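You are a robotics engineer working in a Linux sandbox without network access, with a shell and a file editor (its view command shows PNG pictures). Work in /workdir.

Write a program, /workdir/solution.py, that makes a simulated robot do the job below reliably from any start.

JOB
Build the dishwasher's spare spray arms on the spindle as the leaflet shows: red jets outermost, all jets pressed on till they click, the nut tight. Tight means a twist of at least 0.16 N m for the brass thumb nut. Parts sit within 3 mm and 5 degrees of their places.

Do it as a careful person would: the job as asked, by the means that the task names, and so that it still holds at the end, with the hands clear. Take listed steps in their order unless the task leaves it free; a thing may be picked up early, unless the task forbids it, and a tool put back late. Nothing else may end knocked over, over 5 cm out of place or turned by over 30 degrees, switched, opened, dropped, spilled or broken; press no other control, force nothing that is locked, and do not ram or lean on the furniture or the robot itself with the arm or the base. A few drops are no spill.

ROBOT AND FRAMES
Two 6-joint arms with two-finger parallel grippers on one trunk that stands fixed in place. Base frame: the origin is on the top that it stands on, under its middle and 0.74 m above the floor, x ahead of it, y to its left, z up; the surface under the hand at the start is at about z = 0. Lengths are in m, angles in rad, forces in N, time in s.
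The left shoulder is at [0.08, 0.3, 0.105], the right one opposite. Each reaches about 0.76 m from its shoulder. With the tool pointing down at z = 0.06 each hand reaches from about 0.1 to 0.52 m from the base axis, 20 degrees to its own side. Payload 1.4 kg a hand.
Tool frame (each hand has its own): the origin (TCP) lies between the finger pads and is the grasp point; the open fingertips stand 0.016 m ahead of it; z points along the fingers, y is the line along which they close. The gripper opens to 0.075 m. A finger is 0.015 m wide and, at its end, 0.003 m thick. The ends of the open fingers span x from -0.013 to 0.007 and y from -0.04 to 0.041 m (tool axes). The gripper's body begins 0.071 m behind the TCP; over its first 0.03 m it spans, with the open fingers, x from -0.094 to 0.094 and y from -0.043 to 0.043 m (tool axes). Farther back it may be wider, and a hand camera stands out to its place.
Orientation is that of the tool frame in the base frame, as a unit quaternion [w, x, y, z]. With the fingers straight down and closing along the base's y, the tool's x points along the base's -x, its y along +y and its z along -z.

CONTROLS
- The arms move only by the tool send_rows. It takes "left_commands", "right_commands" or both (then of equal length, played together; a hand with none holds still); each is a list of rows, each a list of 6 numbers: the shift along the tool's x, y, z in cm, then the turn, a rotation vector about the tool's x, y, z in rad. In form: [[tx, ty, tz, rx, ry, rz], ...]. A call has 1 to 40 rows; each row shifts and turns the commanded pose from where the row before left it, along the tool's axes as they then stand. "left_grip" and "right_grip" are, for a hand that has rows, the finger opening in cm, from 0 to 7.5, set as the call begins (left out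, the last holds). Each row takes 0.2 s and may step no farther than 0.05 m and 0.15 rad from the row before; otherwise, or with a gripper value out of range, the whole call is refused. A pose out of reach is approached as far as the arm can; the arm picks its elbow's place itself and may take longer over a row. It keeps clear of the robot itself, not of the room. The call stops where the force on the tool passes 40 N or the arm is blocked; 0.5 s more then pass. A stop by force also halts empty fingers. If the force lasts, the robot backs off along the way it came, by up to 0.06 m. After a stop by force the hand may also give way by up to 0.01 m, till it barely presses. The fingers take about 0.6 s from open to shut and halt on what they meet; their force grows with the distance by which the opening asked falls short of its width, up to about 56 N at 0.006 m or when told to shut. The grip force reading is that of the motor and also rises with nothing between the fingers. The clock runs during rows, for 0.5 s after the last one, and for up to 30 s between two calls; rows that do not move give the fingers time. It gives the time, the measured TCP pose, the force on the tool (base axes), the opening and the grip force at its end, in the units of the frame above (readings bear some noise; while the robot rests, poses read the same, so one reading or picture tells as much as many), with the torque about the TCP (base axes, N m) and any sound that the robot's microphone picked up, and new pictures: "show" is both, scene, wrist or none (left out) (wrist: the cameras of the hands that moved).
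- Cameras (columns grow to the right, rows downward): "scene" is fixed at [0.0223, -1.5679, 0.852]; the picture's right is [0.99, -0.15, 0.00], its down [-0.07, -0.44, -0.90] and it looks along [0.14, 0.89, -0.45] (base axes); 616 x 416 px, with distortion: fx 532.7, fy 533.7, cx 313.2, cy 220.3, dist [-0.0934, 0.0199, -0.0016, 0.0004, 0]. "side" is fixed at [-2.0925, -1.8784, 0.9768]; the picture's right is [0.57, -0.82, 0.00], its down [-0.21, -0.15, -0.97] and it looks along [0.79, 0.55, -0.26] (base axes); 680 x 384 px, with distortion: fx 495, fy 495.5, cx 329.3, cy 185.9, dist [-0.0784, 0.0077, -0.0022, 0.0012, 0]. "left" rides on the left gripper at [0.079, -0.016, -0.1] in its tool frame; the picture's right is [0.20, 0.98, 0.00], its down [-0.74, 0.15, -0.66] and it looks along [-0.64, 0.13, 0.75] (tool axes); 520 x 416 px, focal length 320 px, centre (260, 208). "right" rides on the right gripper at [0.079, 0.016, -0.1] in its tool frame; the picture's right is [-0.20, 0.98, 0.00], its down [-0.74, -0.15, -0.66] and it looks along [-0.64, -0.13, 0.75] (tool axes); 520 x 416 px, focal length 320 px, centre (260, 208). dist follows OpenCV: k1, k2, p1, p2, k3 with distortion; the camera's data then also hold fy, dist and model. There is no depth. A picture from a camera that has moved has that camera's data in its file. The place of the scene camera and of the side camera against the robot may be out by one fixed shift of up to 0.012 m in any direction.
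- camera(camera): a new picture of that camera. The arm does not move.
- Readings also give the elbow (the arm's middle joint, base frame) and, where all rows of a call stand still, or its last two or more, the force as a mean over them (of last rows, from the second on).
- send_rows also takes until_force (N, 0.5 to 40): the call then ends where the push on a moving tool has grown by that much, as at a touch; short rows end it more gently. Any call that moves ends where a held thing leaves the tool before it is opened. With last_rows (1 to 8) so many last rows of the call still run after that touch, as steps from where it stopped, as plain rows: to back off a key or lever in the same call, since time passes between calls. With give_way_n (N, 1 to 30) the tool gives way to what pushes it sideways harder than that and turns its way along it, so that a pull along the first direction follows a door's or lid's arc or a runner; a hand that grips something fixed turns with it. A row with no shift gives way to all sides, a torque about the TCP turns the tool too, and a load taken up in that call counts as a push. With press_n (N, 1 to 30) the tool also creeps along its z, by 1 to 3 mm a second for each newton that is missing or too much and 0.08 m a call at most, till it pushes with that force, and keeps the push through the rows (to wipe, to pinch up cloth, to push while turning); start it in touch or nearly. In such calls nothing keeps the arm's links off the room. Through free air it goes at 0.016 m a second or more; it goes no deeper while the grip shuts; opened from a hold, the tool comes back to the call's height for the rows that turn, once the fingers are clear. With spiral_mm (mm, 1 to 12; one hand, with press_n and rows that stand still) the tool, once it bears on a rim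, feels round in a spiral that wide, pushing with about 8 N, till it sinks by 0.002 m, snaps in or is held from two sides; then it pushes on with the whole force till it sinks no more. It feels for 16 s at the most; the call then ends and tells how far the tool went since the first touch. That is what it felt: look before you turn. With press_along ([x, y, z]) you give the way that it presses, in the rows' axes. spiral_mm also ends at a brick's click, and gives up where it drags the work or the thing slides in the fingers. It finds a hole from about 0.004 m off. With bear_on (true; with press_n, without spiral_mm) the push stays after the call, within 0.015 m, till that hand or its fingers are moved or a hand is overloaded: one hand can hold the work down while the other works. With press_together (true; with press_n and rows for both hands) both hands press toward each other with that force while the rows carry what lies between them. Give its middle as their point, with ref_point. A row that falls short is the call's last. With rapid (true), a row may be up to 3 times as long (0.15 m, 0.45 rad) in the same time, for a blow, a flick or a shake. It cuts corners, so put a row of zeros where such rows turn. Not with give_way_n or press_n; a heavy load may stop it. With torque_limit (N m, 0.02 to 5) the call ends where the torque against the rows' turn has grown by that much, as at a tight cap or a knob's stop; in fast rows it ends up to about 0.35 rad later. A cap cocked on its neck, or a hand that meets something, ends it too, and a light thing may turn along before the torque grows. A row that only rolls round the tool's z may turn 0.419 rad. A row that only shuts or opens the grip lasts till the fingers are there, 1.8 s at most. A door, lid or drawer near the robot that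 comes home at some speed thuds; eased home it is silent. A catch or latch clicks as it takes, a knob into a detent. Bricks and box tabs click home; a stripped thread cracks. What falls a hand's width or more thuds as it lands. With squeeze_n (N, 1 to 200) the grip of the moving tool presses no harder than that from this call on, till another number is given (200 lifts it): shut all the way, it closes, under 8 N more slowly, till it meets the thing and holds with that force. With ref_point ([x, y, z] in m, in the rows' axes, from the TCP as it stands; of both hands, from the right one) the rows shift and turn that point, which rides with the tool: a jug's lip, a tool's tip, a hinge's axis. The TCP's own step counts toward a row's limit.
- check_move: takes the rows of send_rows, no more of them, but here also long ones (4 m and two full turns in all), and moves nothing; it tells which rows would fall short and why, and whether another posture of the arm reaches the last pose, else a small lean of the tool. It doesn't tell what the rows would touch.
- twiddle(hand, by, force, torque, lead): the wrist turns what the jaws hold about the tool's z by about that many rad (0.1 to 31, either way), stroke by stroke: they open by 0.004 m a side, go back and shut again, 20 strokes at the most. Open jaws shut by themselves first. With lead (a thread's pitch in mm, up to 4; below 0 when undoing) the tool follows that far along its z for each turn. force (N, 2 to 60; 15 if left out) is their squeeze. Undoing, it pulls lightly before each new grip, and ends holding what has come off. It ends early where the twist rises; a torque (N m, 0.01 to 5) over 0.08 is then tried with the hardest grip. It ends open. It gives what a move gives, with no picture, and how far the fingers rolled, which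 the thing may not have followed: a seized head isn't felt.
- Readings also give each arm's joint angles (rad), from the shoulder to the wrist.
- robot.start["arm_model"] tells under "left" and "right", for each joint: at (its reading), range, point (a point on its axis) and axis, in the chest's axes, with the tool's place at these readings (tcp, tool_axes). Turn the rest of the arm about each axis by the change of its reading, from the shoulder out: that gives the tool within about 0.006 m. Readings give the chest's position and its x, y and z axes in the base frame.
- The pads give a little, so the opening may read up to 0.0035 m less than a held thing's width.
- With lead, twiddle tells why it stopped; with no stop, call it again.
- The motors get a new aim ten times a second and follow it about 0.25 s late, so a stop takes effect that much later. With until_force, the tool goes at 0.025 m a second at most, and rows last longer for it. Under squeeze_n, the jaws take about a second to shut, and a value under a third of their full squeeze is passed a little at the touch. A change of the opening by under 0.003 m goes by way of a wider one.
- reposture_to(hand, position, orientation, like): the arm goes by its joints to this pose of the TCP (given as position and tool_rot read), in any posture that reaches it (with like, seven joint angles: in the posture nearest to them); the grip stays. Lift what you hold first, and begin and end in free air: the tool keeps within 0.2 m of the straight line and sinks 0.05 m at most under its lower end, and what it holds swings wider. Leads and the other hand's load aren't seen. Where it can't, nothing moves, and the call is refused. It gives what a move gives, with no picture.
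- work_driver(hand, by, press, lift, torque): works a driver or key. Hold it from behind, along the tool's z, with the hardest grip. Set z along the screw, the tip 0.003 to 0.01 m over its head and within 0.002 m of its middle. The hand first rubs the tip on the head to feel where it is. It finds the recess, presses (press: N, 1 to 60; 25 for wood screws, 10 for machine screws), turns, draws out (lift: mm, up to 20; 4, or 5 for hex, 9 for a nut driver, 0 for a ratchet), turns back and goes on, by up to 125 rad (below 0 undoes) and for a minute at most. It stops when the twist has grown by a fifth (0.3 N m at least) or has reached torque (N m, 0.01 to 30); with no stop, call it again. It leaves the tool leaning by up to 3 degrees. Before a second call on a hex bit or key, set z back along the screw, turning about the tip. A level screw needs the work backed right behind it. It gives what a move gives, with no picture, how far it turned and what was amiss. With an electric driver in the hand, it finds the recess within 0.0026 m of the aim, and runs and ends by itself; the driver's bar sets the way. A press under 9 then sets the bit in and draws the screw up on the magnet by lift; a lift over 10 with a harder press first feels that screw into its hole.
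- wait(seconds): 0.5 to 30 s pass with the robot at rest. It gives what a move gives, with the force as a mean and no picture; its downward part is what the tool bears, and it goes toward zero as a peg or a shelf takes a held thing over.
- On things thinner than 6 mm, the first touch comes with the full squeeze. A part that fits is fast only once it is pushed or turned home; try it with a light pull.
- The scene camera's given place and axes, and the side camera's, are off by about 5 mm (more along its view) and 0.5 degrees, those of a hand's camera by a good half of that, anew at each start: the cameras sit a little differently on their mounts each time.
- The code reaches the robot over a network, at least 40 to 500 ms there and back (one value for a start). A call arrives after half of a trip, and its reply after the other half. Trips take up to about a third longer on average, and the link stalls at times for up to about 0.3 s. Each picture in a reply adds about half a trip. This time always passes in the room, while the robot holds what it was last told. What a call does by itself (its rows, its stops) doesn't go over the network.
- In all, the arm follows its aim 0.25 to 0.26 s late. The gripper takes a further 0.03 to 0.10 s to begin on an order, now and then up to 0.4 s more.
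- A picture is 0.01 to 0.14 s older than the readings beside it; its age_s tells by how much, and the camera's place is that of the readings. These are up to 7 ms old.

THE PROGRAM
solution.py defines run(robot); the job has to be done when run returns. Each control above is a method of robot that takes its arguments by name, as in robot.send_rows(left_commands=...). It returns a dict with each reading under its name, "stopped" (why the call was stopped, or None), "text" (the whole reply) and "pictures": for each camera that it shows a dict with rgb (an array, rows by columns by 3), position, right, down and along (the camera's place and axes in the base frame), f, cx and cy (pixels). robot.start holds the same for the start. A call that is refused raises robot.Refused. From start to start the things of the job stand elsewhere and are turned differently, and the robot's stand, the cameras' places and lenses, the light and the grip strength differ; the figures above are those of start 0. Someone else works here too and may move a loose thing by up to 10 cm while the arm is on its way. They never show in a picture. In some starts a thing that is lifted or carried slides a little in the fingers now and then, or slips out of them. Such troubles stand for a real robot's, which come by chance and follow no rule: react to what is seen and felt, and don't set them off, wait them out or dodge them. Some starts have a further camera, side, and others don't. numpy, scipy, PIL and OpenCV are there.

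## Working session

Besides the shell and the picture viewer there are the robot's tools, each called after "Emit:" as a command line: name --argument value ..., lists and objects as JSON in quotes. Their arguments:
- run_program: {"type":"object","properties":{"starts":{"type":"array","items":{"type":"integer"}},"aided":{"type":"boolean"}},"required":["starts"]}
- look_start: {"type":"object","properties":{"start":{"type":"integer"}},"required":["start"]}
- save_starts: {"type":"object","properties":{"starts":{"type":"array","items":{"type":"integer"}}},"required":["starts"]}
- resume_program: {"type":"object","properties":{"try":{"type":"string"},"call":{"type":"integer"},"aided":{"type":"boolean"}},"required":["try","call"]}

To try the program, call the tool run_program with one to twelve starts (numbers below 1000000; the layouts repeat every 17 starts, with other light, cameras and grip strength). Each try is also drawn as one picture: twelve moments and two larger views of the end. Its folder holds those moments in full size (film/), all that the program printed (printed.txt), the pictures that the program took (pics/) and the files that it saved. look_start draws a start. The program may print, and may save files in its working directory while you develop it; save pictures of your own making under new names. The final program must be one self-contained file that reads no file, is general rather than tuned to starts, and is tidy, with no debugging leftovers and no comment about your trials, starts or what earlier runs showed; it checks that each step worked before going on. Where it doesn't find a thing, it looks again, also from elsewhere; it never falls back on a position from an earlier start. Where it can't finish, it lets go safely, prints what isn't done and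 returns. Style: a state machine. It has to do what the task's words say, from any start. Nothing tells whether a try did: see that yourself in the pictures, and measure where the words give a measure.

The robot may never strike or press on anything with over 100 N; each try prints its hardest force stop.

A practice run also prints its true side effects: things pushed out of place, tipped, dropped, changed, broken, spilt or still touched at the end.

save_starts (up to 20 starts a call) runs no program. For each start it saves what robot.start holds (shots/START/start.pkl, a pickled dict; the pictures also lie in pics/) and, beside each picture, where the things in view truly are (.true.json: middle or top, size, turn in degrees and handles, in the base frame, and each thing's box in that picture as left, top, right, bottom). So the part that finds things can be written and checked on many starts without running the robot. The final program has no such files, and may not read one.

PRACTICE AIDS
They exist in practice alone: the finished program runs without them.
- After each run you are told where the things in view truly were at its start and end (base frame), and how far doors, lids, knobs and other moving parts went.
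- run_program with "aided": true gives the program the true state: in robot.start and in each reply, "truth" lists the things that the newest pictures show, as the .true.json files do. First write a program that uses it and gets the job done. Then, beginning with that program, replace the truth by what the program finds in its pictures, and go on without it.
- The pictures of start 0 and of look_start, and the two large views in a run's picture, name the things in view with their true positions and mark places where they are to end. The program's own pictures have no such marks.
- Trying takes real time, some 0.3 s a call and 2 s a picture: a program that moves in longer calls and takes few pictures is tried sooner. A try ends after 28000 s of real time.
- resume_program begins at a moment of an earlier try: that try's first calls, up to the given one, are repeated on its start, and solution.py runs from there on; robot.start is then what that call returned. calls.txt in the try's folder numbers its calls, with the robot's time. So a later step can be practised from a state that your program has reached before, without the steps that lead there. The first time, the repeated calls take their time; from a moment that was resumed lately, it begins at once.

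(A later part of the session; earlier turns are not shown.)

Emit:
run_program --starts '[18,19,20,21,22,23,24,25,26,27,28,29]' --aided true

```text
start 18: the program ran to its end; ended at 2919 s after 990 calls; force stops 0; side effects: none; picture: runs/027_start18/film.png
truly, at the start (base frame, m): slide ring middle [0.35, -0.193, 0.008], turned 31.0 degrees; wide wash arm middle [0.197, -0.044, 0.016], turned 119.0 degrees; spacer bush middle [0.502, -0.186, 0.011], turned -18.0 degrees; thin rinse arm middle [0.181, -0.409, 0.012], turned -102.0 degrees; brass thumb nut middle [0.361, -0.512, 0.011], turned -32.0 degrees; wash jet middle [0.32, -0.247, 0.011], turned 25.0 degrees; wash jet middle [0.403, -0.12, 0.011], turned 174.0 degrees; drive jet middle [0.388, -0.031, 0.011], turned 39.0 degrees; rinse jet middle [0.279, -0.361, 0.011], turned 45.0 degrees; rinse jet middle [0.405, -0.388, 0.011], turned -57.0 degrees; rinse jet middle [0.489, -0.278, 0.011], turned 124.0 degrees; rinse jet middle [0.259, -0.593, 0.011], turned -22.0 degrees; top rail middle [0.369, 0.295, 0.009], turned 0.0 degrees; top rail middle [0.369, 0.243, 0.009], turned 0.0 degrees; push pin middle [0.409, 0.185, 0.024], turned -90.0 degrees; push pin middle [0.359, 0.185, 0.024], turned -90.0 degrees
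truly, at the end (base frame, m): slide ring middle [0.389, -0.26, 0.034], turned -47.0 degrees; wide wash arm middle [0.389, -0.26, 0.051], turned 90.0 degrees; spacer bush middle [0.389, -0.26, 0.072], turned 40.0 degrees; thin rinse arm middle [0.389, -0.26, 0.09], turned -1.0 degrees; brass thumb nut middle [0.389, -0.26, 0.107], turned -41.0 degrees; wash jet middle [0.39, -0.167, 0.064], turned 132.0 degrees; wash jet middle [0.39, -0.205, 0.064], turned -141.0 degrees; drive jet middle [0.388, -0.391, 0.064], turned -103.0 degrees; rinse jet middle [0.451, -0.261, 0.101], turned 45.0 degrees; rinse jet middle [0.501, -0.261, 0.101], turned 44.0 degrees; shot glass rack middle [0.369, 0.47, 0.033], turned -90.0 degrees; top rail middle [0.369, 0.295, 0.009], turned 0.0 degrees; long divider middle [0.369, 0.645, 0.03], turned 0.0 degrees; top rail middle [0.369, 0.243, 0.009], turned 0.0 degrees; long divider middle [0.369, 0.681, 0.03], turned 0.0 degrees; short divider middle [0.369, 0.717, 0.03], turned 0.0 degrees
the blue wash jet didn't click
the blue wash jet didn't click
the blue wash jet didn't click
the blue wash jet didn't click
the blue wash jet didn't click
the blue wash jet didn't click
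the blue wash jet didn't click
the blue wash jet didn't click
the blue wash jet didn't click
the blue wash jet didn't click
the blue wash jet didn't click
the blue wash jet didn't click
the blue wash jet didn't click
the blue wash jet didn't click
the blue wash jet didn't click
the blue wash jet didn't click
the blue wash jet didn't click
the red drive jet didn't click
the red drive jet didn't click
the red drive jet didn't click
the red drive jet didn't click
the yellow rinse jet didn't click
the yellow rinse jet didn't click
done
clock 2918.4 cpu 160 calls 990

start 19: the program ran to its end; ended at 2084 s after 678 calls; force stops 0; side effects: none; picture: runs/027_start19/film.png
truly, at the start (base frame, m): slide ring middle [0.374, 0.252, 0.008], turned -118.0 degrees; wide wash arm middle [0.445, 0.428, 0.016], turned 173.0 degrees; spacer bush middle [0.433, -0.227, 0.011], turned -17.0 degrees; thin rinse arm middle [0.201, -0.09, 0.012], turned 96.0 degrees; brass thumb nut middle [0.327, -0.233, 0.011], turned 11.0 degrees; wash jet middle [0.401, 0.196, 0.011], turned -42.0 degrees; wash jet middle [0.361, 0.14, 0.011], turned 42.0 degrees; wash jet middle [0.308, 0.05, 0.011], turned 54.0 degrees; wash jet middle [0.446, 0.109, 0.011], turned 113.0 degrees; drive jet middle [0.346, 0.196, 0.011], turned -116.0 degrees; drive jet middle [0.44, 0.152, 0.011], turned 49.0 degrees; rinse jet middle [0.463, -0.269, 0.008], turned 4.0 degrees; rinse jet middle [0.248, 0.081, 0.011], turned 99.0 degrees; rinse jet middle [0.512, 0.105, 0.011], turned 124.0 degrees; rack tag middle [0.474, 0.503, 0.02], turned -90.0 degrees; rubber bumper middle [0.369, -0.525, 0.016], turned -90.0 degrees
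truly, at the end (base frame, m): slide ring middle [0.389, 0.09, 0.034], turned -118.0 degrees; wide wash arm middle [0.389, 0.09, 0.051], turned 89.0 degrees; spacer bush middle [0.389, 0.09, 0.072], turned 60.0 degrees; thin rinse arm middle [0.389, 0.09, 0.09], turned -180.0 degrees; brass thumb nut middle [0.389, 0.09, 0.107], turned 85.0 degrees; wash jet middle [0.392, 0.183, 0.064], turned -104.0 degrees; wash jet middle [0.387, -0.003, 0.064], turned 27.0 degrees; wash jet middle [0.388, 0.035, 0.064], turned 22.0 degrees; wash jet middle [0.391, 0.145, 0.064], turned -8.0 degrees; drive jet middle [0.386, -0.041, 0.064], turned 152.0 degrees; drive jet middle [0.393, 0.221, 0.064], turned -44.0 degrees; rinse jet middle [0.327, 0.09, 0.101], turned -32.0 degrees; rinse jet middle [0.277, 0.089, 0.101], turned 21.0 degrees; rinse jet middle [0.501, 0.091, 0.101], turned 135.0 degrees; rinse jet middle [0.451, 0.091, 0.101], turned 168.0 degrees; face gasket middle [0.179, -0.525, 0.014], turned -90.0 degrees
the wide wash arm isn't where it was
the yellow rinse jet didn't click
the yellow rinse jet didn't click
the yellow rinse jet didn't click
the thread didn't take the nut
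the thread didn't take the nut
stopped: the fingers lost the nut
done
clock 2083.8 cpu 136 calls 678

start 20: the program ran to its end; ended at 382 s after 148 calls; force stops 0; side effects: none; picture: runs/027_start20/film.png
truly, at the start (base frame, m): slide ring middle [0.439, 0.276, 0.008], turned -148.0 degrees; wide wash arm middle [0.248, 0.124, 0.016], turned 97.0 degrees; spacer bush middle [0.368, -0.24, 0.011], turned -87.0 degrees; thin rinse arm middle [0.408, -0.423, 0.01], turned 3.0 degrees; brass thumb nut middle [0.3, -0.169, 0.011], turned 55.0 degrees; wash jet middle [0.369, 0.266, 0.011], turned 86.0 degrees; wash jet middle [0.113, -0.061, 0.008], turned -30.0 degrees; wash jet middle [0.348, -0.181, 0.011], turned -9.0 degrees; wash jet middle [0.071, 0.053, 0.008], turned -123.0 degrees; drive jet middle [0.332, 0.187, 0.011], turned 169.0 degrees; drive jet middle [0.468, 0.207, 0.011], turned 15.0 degrees; rinse jet middle [0.201, -0.194, 0.011], turned -148.0 degrees; rinse jet middle [0.159, 0.067, 0.009], turned -58.0 degrees; rack tag middle [0.424, 0.353, 0.02], turned -90.0 degrees; push pin middle [0.359, 0.385, 0.024], turned -90.0 degrees; rack tag middle [0.424, 0.395, 0.02], turned -90.0 degrees
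truly, at the end (base frame, m): slide ring middle [0.339, -0.06, 0.034], turned 77.0 degrees; wide wash arm middle [0.28, 0.21, 0.016], turned 97.0 degrees; spacer bush middle [0.368, -0.24, 0.011], turned -87.0 degrees; thin rinse arm middle [0.408, -0.423, 0.01], turned 3.0 degrees; brass thumb nut middle [0.3, -0.169, 0.011], turned 55.0 degrees; wash jet middle [0.369, 0.266, 0.011], turned 86.0 degrees; wash jet middle [0.113, -0.061, 0.008], turned -30.0 degrees; wash jet middle [0.189, -0.078, 0.011], turned 64.0 degrees; wash jet middle [0.071, 0.053, 0.008], turned -123.0 degrees; drive jet middle [0.332, 0.187, 0.011], turned 169.0 degrees; drive jet middle [0.468, 0.207, 0.011], turned 15.0 degrees; rinse jet middle [0.201, -0.194, 0.011], turned -148.0 degrees; rinse jet middle [0.159, 0.067, 0.009], turned -58.0 degrees; rinse jet middle [0.189, -0.002, 0.011], turned 122.0 degrees; push pin middle [0.209, 0.385, 0.024], turned -90.0 degrees; push pin middle [0.259, 0.385, 0.024], turned -90.0 degrees
the wide wash arm isn't where it was
can't go on: no hand can get at the wide wash arm
not done: wide wash arm, blue wash jet, red drive jet, spacer bush, thin rinse arm, yellow rinse jet, brass thumb nut, tightening the nut
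clock 382.1 cpu 74 calls 148

start 21: the program ran to its end; ended at 2148 s after 665 calls; force stops 0; side effects: none; picture: runs/027_start21/film.png
truly, at the start (base frame, m): slide ring middle [0.331, 0.377, 0.008], turned -8.0 degrees; wide wash arm middle [0.257, 0.211, 0.016], turned -89.0 degrees; spacer bush middle [0.281, -0.046, 0.011], turned -75.0 degrees; thin rinse arm middle [0.209, -0.202, 0.013], turned -179.0 degrees; brass thumb nut middle [0.424, -0.134, 0.011], turned -92.0 degrees; wash jet middle [0.376, 0.096, 0.011], turned 116.0 degrees; wash jet middle [0.346, -0.011, 0.011], turned -49.0 degrees; wash jet middle [0.304, 0.03, 0.011], turned 176.0 degrees; wash jet middle [0.415, 0.367, 0.011], turned 32.0 degrees; drive jet middle [0.417, 0.229, 0.011], turned -61.0 degrees; drive jet middle [0.448, -0.061, 0.011], turned 9.0 degrees; rinse jet middle [0.491, 0.052, 0.011], turned -12.0 degrees; rinse jet middle [0.336, -0.26, 0.011], turned 174.0 degrees; rinse jet middle [0.364, 0.146, 0.011], turned 63.0 degrees; rinse jet middle [0.38, -0.075, 0.011], turned 167.0 degrees; rack tag middle [0.474, 0.453, 0.02], turned -90.0 degrees
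truly, at the end (base frame, m): slide ring middle [0.389, 0.04, 0.034], turned -141.0 degrees; wide wash arm middle [0.389, 0.04, 0.051], turned -90.0 degrees; spacer bush middle [0.389, 0.04, 0.072], turned -120.0 degrees; thin rinse arm middle [0.389, 0.04, 0.09], turned -1.0 degrees; brass thumb nut middle [0.389, 0.04, 0.107], turned -145.0 degrees; wash jet middle [0.389, -0.015, 0.064], turned 148.0 degrees; wash jet middle [0.389, 0.133, 0.064], turned 27.0 degrees; wash jet middle [0.389, -0.053, 0.064], turned 176.0 degrees; wash jet middle [0.389, 0.095, 0.064], turned -58.0 degrees; drive jet middle [0.39, 0.171, 0.064], turned 165.0 degrees; drive jet middle [0.389, -0.091, 0.064], turned 102.0 degrees; rinse jet middle [0.501, 0.038, 0.101], turned 32.0 degrees; rinse jet middle [0.277, 0.042, 0.101], turned 174.0 degrees; rinse jet middle [0.451, 0.039, 0.101], turned 156.0 degrees; rinse jet middle [0.327, 0.041, 0.101], turned -74.0 degrees; push pin middle [0.259, 0.485, 0.024], turned -90.0 degrees
the blue wash jet isn't where it was
the red drive jet didn't click
the red drive jet didn't click
the thin rinse arm doesn't slide down
the thin rinse arm doesn't slide down
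the thin rinse arm doesn't slide down
stopped: stopped in row 20 (right hand): the held thing left the tool; the commanded pose is now the measured one
done
clock 2148.1 cpu 137 calls 665

start 22: the program ran to its end; ended at 1745 s after 589 calls; force stops 0; side effects: none; picture: runs/027_start22/film.png
truly, at the start (base frame, m): slide ring middle [0.215, 0.15, 0.008], turned 71.0 degrees; wide wash arm middle [0.335, 0.284, 0.016], turned -176.0 degrees; thin rinse arm middle [0.23, -0.111, 0.013], turned -101.0 degrees; brass thumb nut middle [0.302, -0.294, 0.011], turned 164.0 degrees; wash jet middle [0.342, 0.085, 0.011], turned -20.0 degrees; wash jet middle [0.462, -0.195, 0.011], turned 81.0 degrees; wash jet middle [0.347, 0.136, 0.011], turned 1.0 degrees; drive jet middle [0.299, 0.064, 0.011], turned 124.0 degrees; rinse jet middle [0.349, -0.108, 0.011], turned 117.0 degrees; rinse jet middle [0.315, -0.178, 0.011], turned -33.0 degrees; rinse jet middle [0.317, -0.426, 0.008], turned 29.0 degrees; push pin middle [0.409, 0.385, 0.024], turned -90.0 degrees; push pin middle [0.359, 0.385, 0.024], turned -90.0 degrees; rack tag middle [0.474, 0.353, 0.02], turned -90.0 degrees; rack tag middle [0.474, 0.395, 0.02], turned -90.0 degrees; top rail middle [0.369, 0.443, 0.009], turned 0.0 degrees
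truly, at the end (base frame, m): wide wash arm middle [0.389, -0.06, 0.051], turned 90.0 degrees; spacer bush middle [0.389, -0.06, 0.072], turned 63.0 degrees; thin rinse arm middle [0.389, -0.06, 0.09], turned 179.0 degrees; brass thumb nut middle [0.389, -0.06, 0.107], turned -120.0 degrees; wash jet middle [0.389, -0.005, 0.064], turned -107.0 degrees; wash jet middle [0.389, -0.153, 0.064], turned 170.0 degrees; wash jet middle [0.389, 0.033, 0.064], turned -29.0 degrees; wash jet middle [0.389, -0.115, 0.064], turned 1.0 degrees; drive jet middle [0.389, 0.071, 0.064], turned -151.0 degrees; drive jet middle [0.39, -0.191, 0.064], turned 126.0 degrees; rinse jet middle [0.501, -0.062, 0.101], turned 132.0 degrees; rinse jet middle [0.277, -0.058, 0.101], turned 149.0 degrees; rinse jet middle [0.451, -0.061, 0.101], turned -37.0 degrees; rinse jet middle [0.327, -0.059, 0.101], turned 57.0 degrees; top rail middle [0.369, 0.443, 0.009], turned 0.0 degrees; top rail middle [0.369, 0.495, 0.009], turned 0.0 degrees
the wide wash arm isn't where it was
the red drive jet didn't click
the red drive jet isn't where it was
the thin rinse arm isn't where it was
the yellow rinse jet didn't click
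done
clock 1745.4 cpu 131 calls 589

start 23: the program ran to its end; ended at 1441 s after 511 calls; force stops 0; side effects: none; picture: runs/027_start23/film.png
truly, at the start (base frame, m): slide ring middle [0.326, 0.078, 0.008], turned -149.0 degrees; wide wash arm middle [0.256, -0.036, 0.016], turned 87.0 degrees; spacer bush middle [0.506, -0.249, 0.011], turned -103.0 degrees; thin rinse arm middle [0.17, -0.495, 0.012], turned -111.0 degrees; brass thumb nut middle [0.55, -0.564, 0.008], turned 133.0 degrees; drive jet middle [0.455, -0.219, 0.011], turned 115.0 degrees; top rail middle [0.369, 0.295, 0.009], turned 0.0 degrees; top rail middle [0.369, 0.243, 0.009], turned 0.0 degrees; push pin middle [0.409, 0.185, 0.024], turned -90.0 degrees; rack tag middle [0.474, 0.195, 0.02], turned -90.0 degrees; rack tag middle [0.474, 0.153, 0.02], turned -90.0 degrees; shot glass rack middle [0.369, 0.47, 0.033], turned -90.0 degrees; spray arm set leaflet middle [0.636, -0.26, 0.133], turned -90.0 degrees; shot glass rack leaflet middle [0.636, 0.47, 0.133], turned -90.0 degrees; long divider middle [0.369, 0.645, 0.03], turned 0.0 degrees; long divider middle [0.369, 0.681, 0.03], turned 0.0 degrees
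truly, at the end (base frame, m): wide wash arm middle [0.389, -0.26, 0.051], turned 88.0 degrees; thin rinse arm middle [0.389, -0.26, 0.09], turned 0.0 degrees; brass thumb nut middle [0.389, -0.26, 0.107], turned -167.0 degrees; drive jet middle [0.385, -0.391, 0.064], turned 11.0 degrees; shot glass rack middle [0.369, 0.47, 0.033], turned -90.0 degrees; long divider middle [0.369, 0.645, 0.03], turned 0.0 degrees; top rail middle [0.369, 0.295, 0.009], turned 0.0 degrees; long divider middle [0.369, 0.681, 0.03], turned 0.0 degrees; top rail middle [0.369, 0.243, 0.009], turned 0.0 degrees; short divider middle [0.369, 0.717, 0.03], turned 0.0 degrees; short divider middle [0.369, 0.753, 0.03], turned 0.0 degrees; face gasket middle [0.179, -0.875, 0.014], turned -90.0 degrees; spray face middle [0.269, -0.87, 0.008], turned -90.0 degrees
the blue wash jet didn't click
the blue wash jet didn't click
the blue wash jet didn't click
the red drive jet didn't click
done
clock 1441.3 cpu 99 calls 511

start 24: the program crashed; ended at 1130 s after 367 calls; force stops 0; side effects: none; picture: runs/027_start24/film.png
truly, at the start (base frame, m): wide wash arm middle [0.272, 0.207, 0.016], turned -91.0 degrees; spacer bush middle [0.453, 0.038, 0.011], turned 87.0 degrees; thin rinse arm middle [0.179, -0.183, 0.01], turned 83.0 degrees; brass thumb nut middle [0.346, -0.183, 0.011], turned 103.0 degrees; wash jet middle [0.354, 0.397, 0.008], turned 36.0 degrees; wash jet middle [0.411, 0.385, 0.011], turned -75.0 degrees; wash jet middle [0.468, 0.223, 0.011], turned 13.0 degrees; wash jet middle [0.412, 0.317, 0.011], turned -11.0 degrees; drive jet middle [0.369, 0.191, 0.011], turned -172.0 degrees; rinse jet middle [0.417, -0.085, 0.011], turned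 -53.0 degrees; rinse jet middle [0.376, -0.015, 0.011], turned 54.0 degrees; rinse jet middle [0.494, -0.076, 0.011], turned 180.0 degrees; rinse jet middle [0.358, 0.097, 0.011], turned 117.0 degrees; rack tag middle [0.474, 0.453, 0.02], turned -90.0 degrees; push pin middle [0.409, 0.485, 0.024], turned -90.0 degrees; push pin middle [0.359, 0.485, 0.024], turned -90.0 degrees
truly, at the end (base frame, m): wide wash arm middle [0.389, 0.04, 0.051], turned -89.0 degrees; spacer bush middle [0.453, 0.038, 0.011], turned 87.0 degrees; thin rinse arm middle [0.179, -0.183, 0.01], turned 83.0 degrees; brass thumb nut middle [0.346, -0.183, 0.011], turned 103.0 degrees; wash jet middle [0.39, -0.015, 0.064], turned -76.0 degrees; wash jet middle [0.388, 0.095, 0.064], turned -103.0 degrees; drive jet middle [0.386, 0.171, 0.064], turned 36.0 degrees; rinse jet middle [0.261, -0.133, 0.011], turned -22.0 degrees; rinse jet middle [0.494, -0.076, 0.011], turned 180.0 degrees; spray arm set leaflet middle [0.636, 0.04, 0.133], turned -90.0 degrees; face gasket middle [0.179, -0.575, 0.014], turned -90.0 degrees; spray face middle [0.269, -0.57, 0.008], turned -90.0 degrees; rubber bumper middle [0.369, -0.575, 0.016], turned -90.0 degrees; rack tag middle [0.474, 0.453, 0.02], turned -90.0 degrees
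the slide ring doesn't slide down
the slide ring doesn't slide down
Traceback (most recent call last):
  File "solution.py", line 2076, in run
    job.run(); _print('clock',robot.clock,'cpu %.0f'%_tm.process_time(),'calls',robot.n)
    ~~~~~~~^^
  File "solution.py", line 1484, in run
    state = state()
  File "solution.py", line 2017, in g
    r=f(self); p=self.plan
  File "solution.py", line 1702, in fetch
    shot = self.look()
  File "solution.py", line 2003, in g
    r=f(self,*a,**k); after(self,r,*a,**k); return r
  File "solution.py", line 1541, in look
    self.bench.observe(shot, self.held_corners())
    ~~~~~~~~~~~~~~~~~~^^^^^^^^^^^^^^^^^^^^^^^^^^^
  File "solution.py", line 948, in observe
    for sighting in self.detect(shot, held):
                    ~~~~~~~~~~~^^^^^^^^^^^^
  File "solution.py", line 872, in detect
    found += self.sight_spindle(shot)
             ~~~~~~~~~~~~~~~~~~^^^^^^
  File "solution.py", line 895, in sight_spindle
    fitted, quality = trace(shot, points[chosen], tangents[chosen], anchor, 0.004, 0.02)
                      ~~~~~^^^^^^^^^^^^^^^^^^^^^^^^^^^^^^^^^^^^^^^^^^^^^^^^^^^^^^^^^^^^^
  File "solution.py", line 576, in trace
    shift = trials[votes[np.arange(len(points)), index].sum(1).argmax()].astype(float)
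                   ~~~~~^^^^^^^^^^^^^^^^^^^^^^^^^^^^^^^
IndexError: index 113 is out of bounds for axis 1 with size 113

start 25: the program ran to its end; ended at 1852 s after 660 calls; force stops 0; side effects: none; picture: runs/027_start25/film.png
truly, at the start (base frame, m): slide ring middle [0.502, -0.012, 0.008], turned -77.0 degrees; wide wash arm middle [0.185, 0.0, 0.015], turned -66.0 degrees; spacer bush middle [0.359, -0.258, 0.011], turned -64.0 degrees; thin rinse arm middle [0.252, -0.365, 0.013], turned 91.0 degrees; brass thumb nut middle [0.401, -0.336, 0.011], turned -117.0 degrees; wash jet middle [0.454, -0.209, 0.011], turned 125.0 degrees; wash jet middle [0.434, -0.259, 0.011], turned 98.0 degrees; wash jet middle [0.468, -0.158, 0.011], turned 98.0 degrees; wash jet middle [0.301, -0.153, 0.011], turned -157.0 degrees; drive jet middle [0.382, -0.008, 0.011], turned -132.0 degrees; drive jet middle [0.501, 0.084, 0.011], turned 171.0 degrees; rinse jet middle [0.369, -0.401, 0.011], turned 105.0 degrees; rinse jet middle [0.207, -0.414, 0.009], turned 126.0 degrees; rinse jet middle [0.354, -0.503, 0.011], turned 41.0 degrees; push pin middle [0.409, 0.285, 0.024], turned -90.0 degrees; push pin middle [0.359, 0.285, 0.024], turned -90.0 degrees
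truly, at the end (base frame, m): slide ring middle [0.389, -0.16, 0.034], turned -76.0 degrees; wide wash arm middle [0.389, -0.16, 0.051], turned -90.0 degrees; spacer bush middle [0.389, -0.16, 0.072], turned -19.0 degrees; thin rinse arm middle [0.245, 0.07, 0.013], turned -105.0 degrees; brass thumb nut middle [0.401, -0.336, 0.011], turned -117.0 degrees; wash jet middle [0.39, -0.105, 0.064], turned -143.0 degrees; wash jet middle [0.388, -0.253, 0.064], turned -169.0 degrees; wash jet middle [0.389, -0.215, 0.064], turned -158.0 degrees; wash jet middle [0.39, -0.067, 0.064], turned -127.0 degrees; drive jet middle [0.388, -0.291, 0.064], turned -148.0 degrees; drive jet middle [0.39, -0.029, 0.064], turned 112.0 degrees; rinse jet middle [0.216, -0.038, 0.024], turned -166.0 degrees; rinse jet middle [0.228, 0.01, 0.024], turned -65.0 degrees; rinse jet middle [0.471, -0.047, 0.011], turned -84.0 degrees; rinse jet middle [0.233, 0.099, 0.01], turned 76.0 degrees; top rail middle [0.369, 0.395, 0.009], turned 0.0 degrees
the blue wash jet isn't where it was
the blue wash jet didn't click
the yellow rinse jet didn't click
the yellow rinse jet didn't click
the yellow rinse jet didn't click
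the yellow rinse jet didn't click
the yellow rinse jet didn't click
the yellow rinse jet didn't click
the yellow rinse jet didn't click
the yellow rinse jet didn't click
the yellow rinse jet didn't click
the yellow rinse jet didn't click
the yellow rinse jet didn't click
the yellow rinse jet has shifted in the fingers
stopped: stopped in row 1 (right hand): the held thing left the tool; the commanded pose is now the measured one
the yellow rinse jet has slipped from the fingers
the yellow rinse jet isn't where it was
the yellow rinse jet isn't where it was
the yellow rinse jet didn't click
can't go on: too many tries at pressing
not done: yellow rinse jet, brass thumb nut, tightening the nut
clock 1852.1 cpu 134 calls 660

start 26: the program ran to its end; ended at 1636 s after 553 calls; force stops 0; side effects: none; picture: runs/027_start26/film.png
truly, at the start (base frame, m): slide ring middle [0.454, 0.255, 0.008], turned 77.0 degrees; wide wash arm middle [0.14, 0.075, 0.013], turned -96.0 degrees; spacer bush middle [0.503, -0.366, 0.011], turned 35.0 degrees; thin rinse arm middle [0.508, -0.31, 0.013], turned -177.0 degrees; brass thumb nut middle [0.297, -0.047, 0.011], turned -104.0 degrees; wash jet middle [0.317, 0.088, 0.011], turned -45.0 degrees; wash jet middle [0.527, 0.22, 0.01], turned 12.0 degrees; wash jet middle [0.507, -0.084, 0.011], turned -112.0 degrees; drive jet middle [0.382, 0.014, 0.011], turned 24.0 degrees; drive jet middle [0.5, -0.126, 0.011], turned 40.0 degrees; rinse jet middle [0.367, -0.237, 0.011], turned 134.0 degrees; rinse jet middle [0.34, -0.171, 0.011], turned -174.0 degrees; rinse jet middle [0.231, -0.303, 0.011], turned 158.0 degrees; rinse jet middle [0.169, -0.264, 0.008], turned -123.0 degrees; push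 pin middle [0.409, 0.385, 0.024], turned -90.0 degrees; push pin middle [0.359, 0.385, 0.024], turned -90.0 degrees
truly, at the end (base frame, m): slide ring middle [0.389, -0.06, 0.034], turned 31.0 degrees; wide wash arm middle [0.389, -0.06, 0.051], turned -89.0 degrees; spacer bush middle [0.389, -0.06, 0.072], turned 21.0 degrees; thin rinse arm middle [0.389, -0.06, 0.09], turned -180.0 degrees; brass thumb nut middle [0.389, -0.06, 0.107], turned -74.0 degrees; wash jet middle [0.39, -0.153, 0.064], turned -27.0 degrees; wash jet middle [0.388, -0.005, 0.064], turned 59.0 degrees; wash jet middle [0.388, 0.033, 0.064], turned 17.0 degrees; wash jet middle [0.39, -0.115, 0.064], turned -78.0 degrees; drive jet middle [0.387, 0.071, 0.064], turned -35.0 degrees; drive jet middle [0.391, -0.191, 0.064], turned 57.0 degrees; rinse jet middle [0.501, -0.06, 0.101], turned 75.0 degrees; rinse jet middle [0.451, -0.06, 0.101], turned -174.0 degrees; rinse jet middle [0.327, -0.06, 0.101], turned -156.0 degrees; rinse jet middle [0.277, -0.06, 0.101], turned -93.0 degrees; top rail middle [0.369, 0.443, 0.009], turned 0.0 degrees
the blue wash jet didn't click
the blue wash jet didn't click
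the yellow rinse jet didn't click
done
clock 1636.2 cpu 111 calls 553

start 27: the program ran to its end; ended at 1680 s after 550 calls; force stops 0; side effects: none; picture: runs/027_start27/film.png
truly, at the start (base frame, m): slide ring middle [0.388, 0.088, 0.008], turned 34.0 degrees; wide wash arm middle [0.185, 0.033, 0.015], turned 127.0 degrees; spacer bush middle [0.455, -0.157, 0.011], turned 171.0 degrees; thin rinse arm middle [0.253, -0.25, 0.013], turned -170.0 degrees; brass thumb nut middle [0.329, -0.502, 0.011], turned -18.0 degrees; wash jet middle [0.469, -0.024, 0.011], turned -90.0 degrees; wash jet middle [0.504, -0.253, 0.011], turned -161.0 degrees; wash jet middle [0.411, 0.01, 0.011], turned 167.0 degrees; wash jet middle [0.368, -0.044, 0.011], turned -120.0 degrees; drive jet middle [0.42, -0.231, 0.011], turned 155.0 degrees; drive jet middle [0.488, 0.163, 0.011], turned -93.0 degrees; rinse jet middle [0.331, -0.182, 0.011], turned 120.0 degrees; rinse jet middle [0.44, -0.301, 0.011], turned -178.0 degrees; rinse jet middle [0.273, -0.485, 0.011], turned 9.0 degrees; rinse jet middle [0.399, -0.492, 0.011], turned -155.0 degrees; push pin middle [0.409, 0.285, 0.024], turned -90.0 degrees
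truly, at the end (base frame, m): slide ring middle [0.389, -0.16, 0.034], turned 5.0 degrees; wide wash arm middle [0.389, -0.159, 0.051], turned 91.0 degrees; spacer bush middle [0.389, -0.16, 0.072], turned -144.0 degrees; thin rinse arm middle [0.389, -0.16, 0.09], turned -179.0 degrees; brass thumb nut middle [0.389, -0.16, 0.107], turned 73.0 degrees; wash jet middle [0.388, -0.105, 0.064], turned -29.0 degrees; wash jet middle [0.39, -0.252, 0.064], turned -144.0 degrees; wash jet middle [0.388, -0.067, 0.064], turned -162.0 degrees; wash jet middle [0.39, -0.214, 0.064], turned -74.0 degrees; drive jet middle [0.39, -0.29, 0.064], turned -68.0 degrees; drive jet middle [0.388, -0.029, 0.064], turned 178.0 degrees; rinse jet middle [0.501, -0.159, 0.101], turned 122.0 degrees; rinse jet middle [0.327, -0.161, 0.101], turned -176.0 degrees; rinse jet middle [0.277, -0.161, 0.101], turned 38.0 degrees; rinse jet middle [0.451, -0.159, 0.101], turned -138.0 degrees; push pin middle [0.259, 0.285, 0.024], turned -90.0 degrees
the yellow rinse jet didn't click
done
clock 1680.3 cpu 117 calls 550

start 28: the program ran to its end; ended at 1635 s after 582 calls; force stops 0; side effects: none; picture: runs/027_start28/film.png
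truly, at the start (base frame, m): slide ring middle [0.448, -0.124, 0.008], turned 106.0 degrees; wide wash arm middle [0.185, -0.117, 0.016], turned -163.0 degrees; spacer bush middle [0.344, -0.315, 0.011], turned 48.0 degrees; thin rinse arm middle [0.185, -0.482, 0.012], turned 62.0 degrees; brass thumb nut middle [0.495, -0.526, 0.011], turned -77.0 degrees; wash jet middle [0.391, -0.157, 0.011], turned 94.0 degrees; wash jet middle [0.456, -0.285, 0.011], turned 154.0 degrees; drive jet middle [0.472, -0.186, 0.011], turned 29.0 degrees; rinse jet middle [0.379, -0.445, 0.011], turned 68.0 degrees; rinse jet middle [0.395, -0.368, 0.011], turned -52.0 degrees; top rail middle [0.369, 0.295, 0.009], turned 0.0 degrees; top rail middle [0.369, 0.243, 0.009], turned 0.0 degrees; push pin middle [0.409, 0.185, 0.024], turned -90.0 degrees; push pin middle [0.359, 0.185, 0.024], turned -90.0 degrees; rack tag middle [0.474, 0.195, 0.02], turned -90.0 degrees; rack tag middle [0.474, 0.153, 0.02], turned -90.0 degrees
truly, at the end (base frame, m): slide ring middle [0.389, -0.26, 0.034], turned 82.0 degrees; wide wash arm middle [0.389, -0.26, 0.051], turned -91.0 degrees; spacer bush middle [0.389, -0.26, 0.072], turned 33.0 degrees; thin rinse arm middle [0.389, -0.26, 0.09], turned -179.0 degrees; brass thumb nut middle [0.389, -0.26, 0.107], turned -1.0 degrees; shot glass rack middle [0.369, 0.47, 0.033], turned -90.0 degrees; long divider middle [0.369, 0.645, 0.03], turned 0.0 degrees; top rail middle [0.369, 0.295, 0.009], turned 0.0 degrees; long divider middle [0.369, 0.681, 0.03], turned 0.0 degrees; top rail middle [0.369, 0.243, 0.009], turned 0.0 degrees; short divider middle [0.369, 0.717, 0.03], turned 0.0 degrees; short divider middle [0.369, 0.753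, 0.03], turned 0.0 degrees; rack tag middle [0.474, 0.195, 0.02], turned -90.0 degrees; face gasket middle [0.179, -0.875, 0.014], turned -90.0 degrees; spray face middle [0.269, -0.87, 0.008], turned -90.0 degrees
the blue wash jet didn't click
the blue wash jet didn't click
the blue wash jet didn't click
the blue wash jet didn't click
the blue wash jet didn't click
the thin rinse arm isn't where it was
done
clock 1634.9 cpu 115 calls 582

start 29: the program ran to its end; ended at 2140 s after 718 calls; force stops 0; side effects: none; picture: runs/027_start29/film.png
truly, at the start (base frame, m): slide ring middle [0.377, 0.481, 0.008], turned 108.0 degrees; wide wash arm middle [0.165, 0.165, 0.013], turned -83.0 degrees; spacer bush middle [0.498, -0.026, 0.011], turned -81.0 degrees; thin rinse arm middle [0.438, -0.054, 0.013], turned 88.0 degrees; brass thumb nut middle [0.337, 0.215, 0.011], turned 66.0 degrees; wash jet middle [0.387, 0.263, 0.011], turned -7.0 degrees; wash jet middle [0.322, 0.162, 0.011], turned 134.0 degrees; wash jet middle [0.368, 0.06, 0.011], turned -118.0 degrees; wash jet middle [0.424, 0.368, 0.011], turned -4.0 degrees; drive jet middle [0.485, 0.4, 0.011], turned 146.0 degrees; drive jet middle [0.484, 0.32, 0.011], turned 166.0 degrees; rinse jet middle [0.29, -0.011, 0.011], turned 67.0 degrees; rinse jet middle [0.346, -0.029, 0.011], turned 136.0 degrees; rinse jet middle [0.459, 0.174, 0.011], turned -114.0 degrees; rubber bumper middle [0.369, -0.475, 0.016], turned -90.0 degrees; spray face middle [0.269, -0.47, 0.008], turned -90.0 degrees
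truly, at the end (base frame, m): wide wash arm middle [0.389, 0.14, 0.051], turned -90.0 degrees; spacer bush middle [0.389, 0.14, 0.072], turned -108.0 degrees; thin rinse arm middle [0.389, 0.14, 0.09], turned -179.0 degrees; brass thumb nut middle [0.388, 0.14, 0.107], turned -90.0 degrees; wash jet middle [0.388, 0.047, 0.064], turned 60.0 degrees; wash jet middle [0.388, 0.085, 0.064], turned -132.0 degrees; drive jet middle [0.388, 0.009, 0.064], turned 78.0 degrees; rinse jet middle [0.277, 0.139, 0.101], turned 113.0 degrees; rinse jet middle [0.327, 0.139, 0.101], turned -87.0 degrees; rinse jet middle [0.501, 0.141, 0.101], turned -36.0 degrees; rinse jet middle [0.451, 0.14, 0.101], turned -151.0 degrees; face gasket middle [0.179, -0.475, 0.014], turned -90.0 degrees; spray face middle [0.269, -0.47, 0.008], turned -90.0 degrees; push pin middle [0.259, 0.585, 0.024], turned -90.0 degrees; push pin middle [0.309, 0.585, 0.024], turned -90.0 degrees; rubber bumper middle [0.369, -0.475, 0.016], turned -90.0 degrees
the wide wash arm isn't where it was
the yellow rinse jet didn't click
stopped: stopped in row 9 (left hand): the held thing left the tool; the commanded pose is now the measured one
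the brass thumb nut has slipped from the fingers
the brass thumb nut isn't where it was
the thread didn't take the nut
the thread didn't take the nut
the thread didn't take the nut
the fingers didn't get the brass thumb nut
the fingers didn't get the brass thumb nut
the fingers didn't get the brass thumb nut
stopped: the fingers lost the nut
stopped: the fingers lost the nut
stopped: the fingers lost the nut
stopped: the fingers lost the nut
can't go on: too many tries at screwing the nut down
not done: tightening the nut
clock 2139.8 cpu 143 calls 718
```

```bash
cd /workdir; grep -n "didn't click" runs/027_start18/log.txt | head -3; sed -n 60,150p runs/027_start18/log.txt | cut -c1-220
```

```text
114:!!! the blue wash jet didn't click
122:!!! the blue wash jet didn't click
130:!!! the blue wash jet didn't click
#140 t=360 cpu=59 FETCH
      settle #143 z 64 miss [-1.1  1.1  0.6] sag [-2.  7. -5. -3. -1. -4.]
      look #144 spindle [] arms [] new []
    true-believed [-3.1 -0.3  0.5] tilt 0 yaw -57.0
#144 t=376 cpu=60 GRASP
      settle #145 z 37 miss [ 1.9 -0.4  2.9] sag [-3.  7.  4. -8. -4. -7.]
      settle #148 z 24 miss [ 0.7 -0.5 -1.8] sag [ 2.  3. -1. -7. -2.  2.]
      held #150 shift [-0.3  0.2 -0.3] foot [ 1.3  0.2 19.2] w 12.4 true-believed [-3.  -0.7  0.1] tilt 0 yaw -59.0
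#150 t=395 cpu=60 CARRY
      settle #153 z 62 miss [-0.5  1.2  1.7] sag [ 2.  4.  1. -3.  5.  1.]
      look #154 spindle [] arms [] new []
      held #154 shift [-0.  -0.1 -0. ] foot [ 1.3  0.2 19.1] w 12.4 true-believed [-1.4  0.9  0. ] tilt 0 yaw -14.0
#154 t=408 cpu=62 PUT_DOWN
      settle #156 z 22 miss [-1.3  0.5 -0. ] sag [-1.  8.  3. -8.  7. -3.]
      look #159 spindle [] arms [] new [('yellow rinse jet', array([265.8,  -6.9,  18. ]))]
#159 t=423 cpu=62 CHOOSE
   plan wide wash arm right cost 0.4 tilt 0.15 open 58 at [197.6 -44.7  28.2] yaw 119 -> [ 391.1 -260.2   38. ] 
#159 t=423 cpu=65 FETCH
      settle #162 z 68 miss [ 1.7 -2.5  0.2] sag [ 5.  3.  3. -9.  1. -4.]
      look #163 spindle [] arms [] new []
    true-believed [-0.7  0.8  0.7] tilt 2 yaw 119.0
#163 t=437 cpu=66 GRASP
      settle #164 z 48 miss [0.9 0.1 1. ] sag [ 5.  5.  3. -9. -1. -4.]
      settle #165 z 28 miss [0.4 0.3 0.9] sag [  5.   7.   4. -10.  -2.  -3.]
      held #167 shift [-1.2  0.4 -1.5] foot [ 1.5  0.4 24.9] w 43.4 true-believed [-1.2  1.8 -0.8] tilt 1 yaw 119.0
#167 t=448 cpu=66 CARRY
      settle #171 z 149 miss [-0.1 -0.  -3. ] sag [  4. -20.   2.  -8.  -1.   1.]
      look #172 spindle [(array([0.2, 0. ]), 0.89)] arms [] new []
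      held #172 shift [ 0.  -0.1  0. ] foot [ 1.5  0.3 25. ] w 43.4 true-believed [-1.6  1.8 -1. ] tilt 1 yaw 89.0
      goal shift [0.2 0.  0.1] 
#172 t=463 cpu=67 THREAD
      settle #175 z 140 miss [ 0.1 -0.7  0.1] sag [  9. -17.  -4.  -6.   4.   5.]
      settle #176 z 127 miss [0.8 0.9 1.6] sag [  8. -18.   2.  -9.   6.   5.]
      settle #178 z 117 miss [-2.  -0.1 -1. ] sag [  6. -17.  -3. -16.   8.   5.]
      settle #180 z 66 miss [-1.7  0.   0.2] sag [  5.  -6.  -6. -20.   8.   3.]
#182 t=503 cpu=67 CHECK_STACK
      look #183 spindle [(array([ 0.3, -1.2]), 0.91)] arms [('wide', 89.0, [(89.0, 0)])] new []
#183 t=503 cpu=68 CHOOSE
   plan blue wash jet right cost 0.7 tilt 0.15 open 32 at [240.6  44.9  17.9] yaw 15 -> [ 390.3 -315.3   56. ] 
#183 t=503 cpu=69 FETCH
      settle #186 z 64 miss [1.8 1.4 1.8] sag [ 6.  8. -0. -2.  6.  5.]
      look #187 spindle [] arms [] new []
    true-believed [-1.5  1.1  0.5] tilt 0 yaw 143.0
#187 t=518 cpu=70 GRASP
      settle #188 z 37 miss [ 0.4 -1.5 -0.1] sag [ 8.  9. -2. -3.  7.  4.]
      settle #191 z 24 miss [-0.  -0.8 -1.8] sag [ 6.  7. -1. -6.  2.  2.]
      held #193 shift [-0.5  0.1 -0.6] foot [ 0.2  0.1 19.2] w 16.5 true-believed [-1.9 -0.1  0.9] tilt 1 yaw 145.0
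#193 t=537 cpu=70 CARRY
      settle #196 z 99 miss [ 0.2  0.5 -2.8] sag [ 3. -6.  2. -5.  3.  2.]
      look #197 spindle [(array([-0. ,  2.3]), 0.88)] arms [('wide', 90.5, [(89.0, 0)])] new []
      held #197 shift [-0.  -0.1 -0.1] foot [ 0.1  0.1 19.1] w 16.5 true-believed [-1.6 -0.9  0.5] tilt 1 yaw 40.0
      goal shift [-1.   2.  -1.5] true-goal [-2.6 -1.8  1.5]
#197 t=550 cpu=71 PRESS
      settle #198 z 84 miss [ 0.7 -0.2  0.5] sag [  3. -10.   8.  -9.   3.   5.]
!!! the blue wash jet didn't click
#205 t=572 cpu=71 CARRY
      settle #208 z 99 miss [0.4 1.3 1.4] sag [ 0. -2.  5. -5.  4. -0.]
      look #209 spindle [(array([-0.1,  1.6]), 0.9)] arms [('wide', 92.6, [(92.0, 0)])] new []
      held #209 shift [-0.  0. -0.] foot [ 0.1  0.1 19.1] w 16.4 true-believed [-1.3  0.7  0.3] tilt 0 yaw 41.0
      goal shift [-0.1  1.4 -1.1] true-goal [-2.6 -1.3  1.1]
#209 t=579 cpu=72 PRESS
      settle #211 z 85 miss [-0.2 -0.1 -0.6] sag [-2. -3.  8. -9.  4. -1.]
!!! the blue wash jet didn't click
#218 t=606 cpu=72 CARRY
      settle #221 z 99 miss [-1.2 -0.5  1.2] sag [  1.  -2.   7. -11.   3.  -1.]
      look #222 spindle [(array([-0.2,  1.8]), 0.82)] arms [('wide', 94.5, [(94.0, 0)])] new []
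      held #222 shift [0. 0. 0.] foot [ 0.1  0.1 19.1] w 16.4 true-believed [-1.9 -0.9  0.9] tilt 1 yaw 41.0
      goal shift [-0.2  1.9 -1.4] true-goal [-2.4 -2.   1.4]
#222 t=613 cpu=73 PRESS
      settle #224 z 84 miss [ 0.2 -0.3 -0.7] sag [  5.  -5.   9. -11.   2.   3.]
!!! the blue wash jet didn't click
#231 t=640 cpu=73 FIND_SPOT
#231 t=640 cpu=74 CARRY
      settle #234 z 62 miss [ 1.4 -2.1  1.4] sag [  8.  -3.   8. -12.  -2.  -0.]
      look #235 spindle [] arms [('wide', 96.2, [(96.0, 0)])] new []
      held #235 shift [0.  0.1 0.1] foot [ 0.2  0.2 19.2] w 16.4 true-believed [-1.9 -0.4  0.2] tilt 1 yaw 176.0
#235 t=652 cpu=74 PUT_DOWN
      settle #237 z 22 miss [-0.5  0.1  0.1] sag [  8.   1.  11. -16.  -1.  -2.]
      look #240 spindle [] arms [('wide', 96.2, [(96.0, 0)])] new [('blue wash jet', array([ 240.5, -107.7,   18. ]))]
#240 t=667 cpu=75 CHOOSE
   plan blue wash jet right cost 0.6 tilt 0.15 open 32 at [ 240.5 -107.7   18. ] yaw 45 -> [ 385.3 -205.2   56. ] 
#240 t=667 cpu=77 FETCH
      settle #243 z 64 miss [0.1 0.1 0.4] sag [  4.  -4.  11. -13.  -1.  -1.]
      look #244 spindle [] arms [('wide', 96.1, [(96.0, 0)])] new []
    true-believed [-2.7  0.6  0.5] tilt 0 yaw 176.0
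#244 t=676 cpu=77 GRASP
      settle #245 z 37 miss [ 0.3 -0.4  2.4] sag [  5.   2.  12. -17.  -1.  -2.]
      settle #248 z 24 miss [ 0.9 -0.1  0.3] sag [ 11.  -5.  10. -16.   1.   7.]
      held #250 shift [-0.5  0.2 -0.5] foot [ 1.3  0.2 21.2] w 16.4 true-believed [-3.   0.8  0.2] tilt 0 yaw 178.0
#250 t=696 cpu=78 CARRY
      settle #253 z 101 miss [ 1.2 -0.9  1.1] sag [  7.  -6.  12. -13.  -2.   4.]
```

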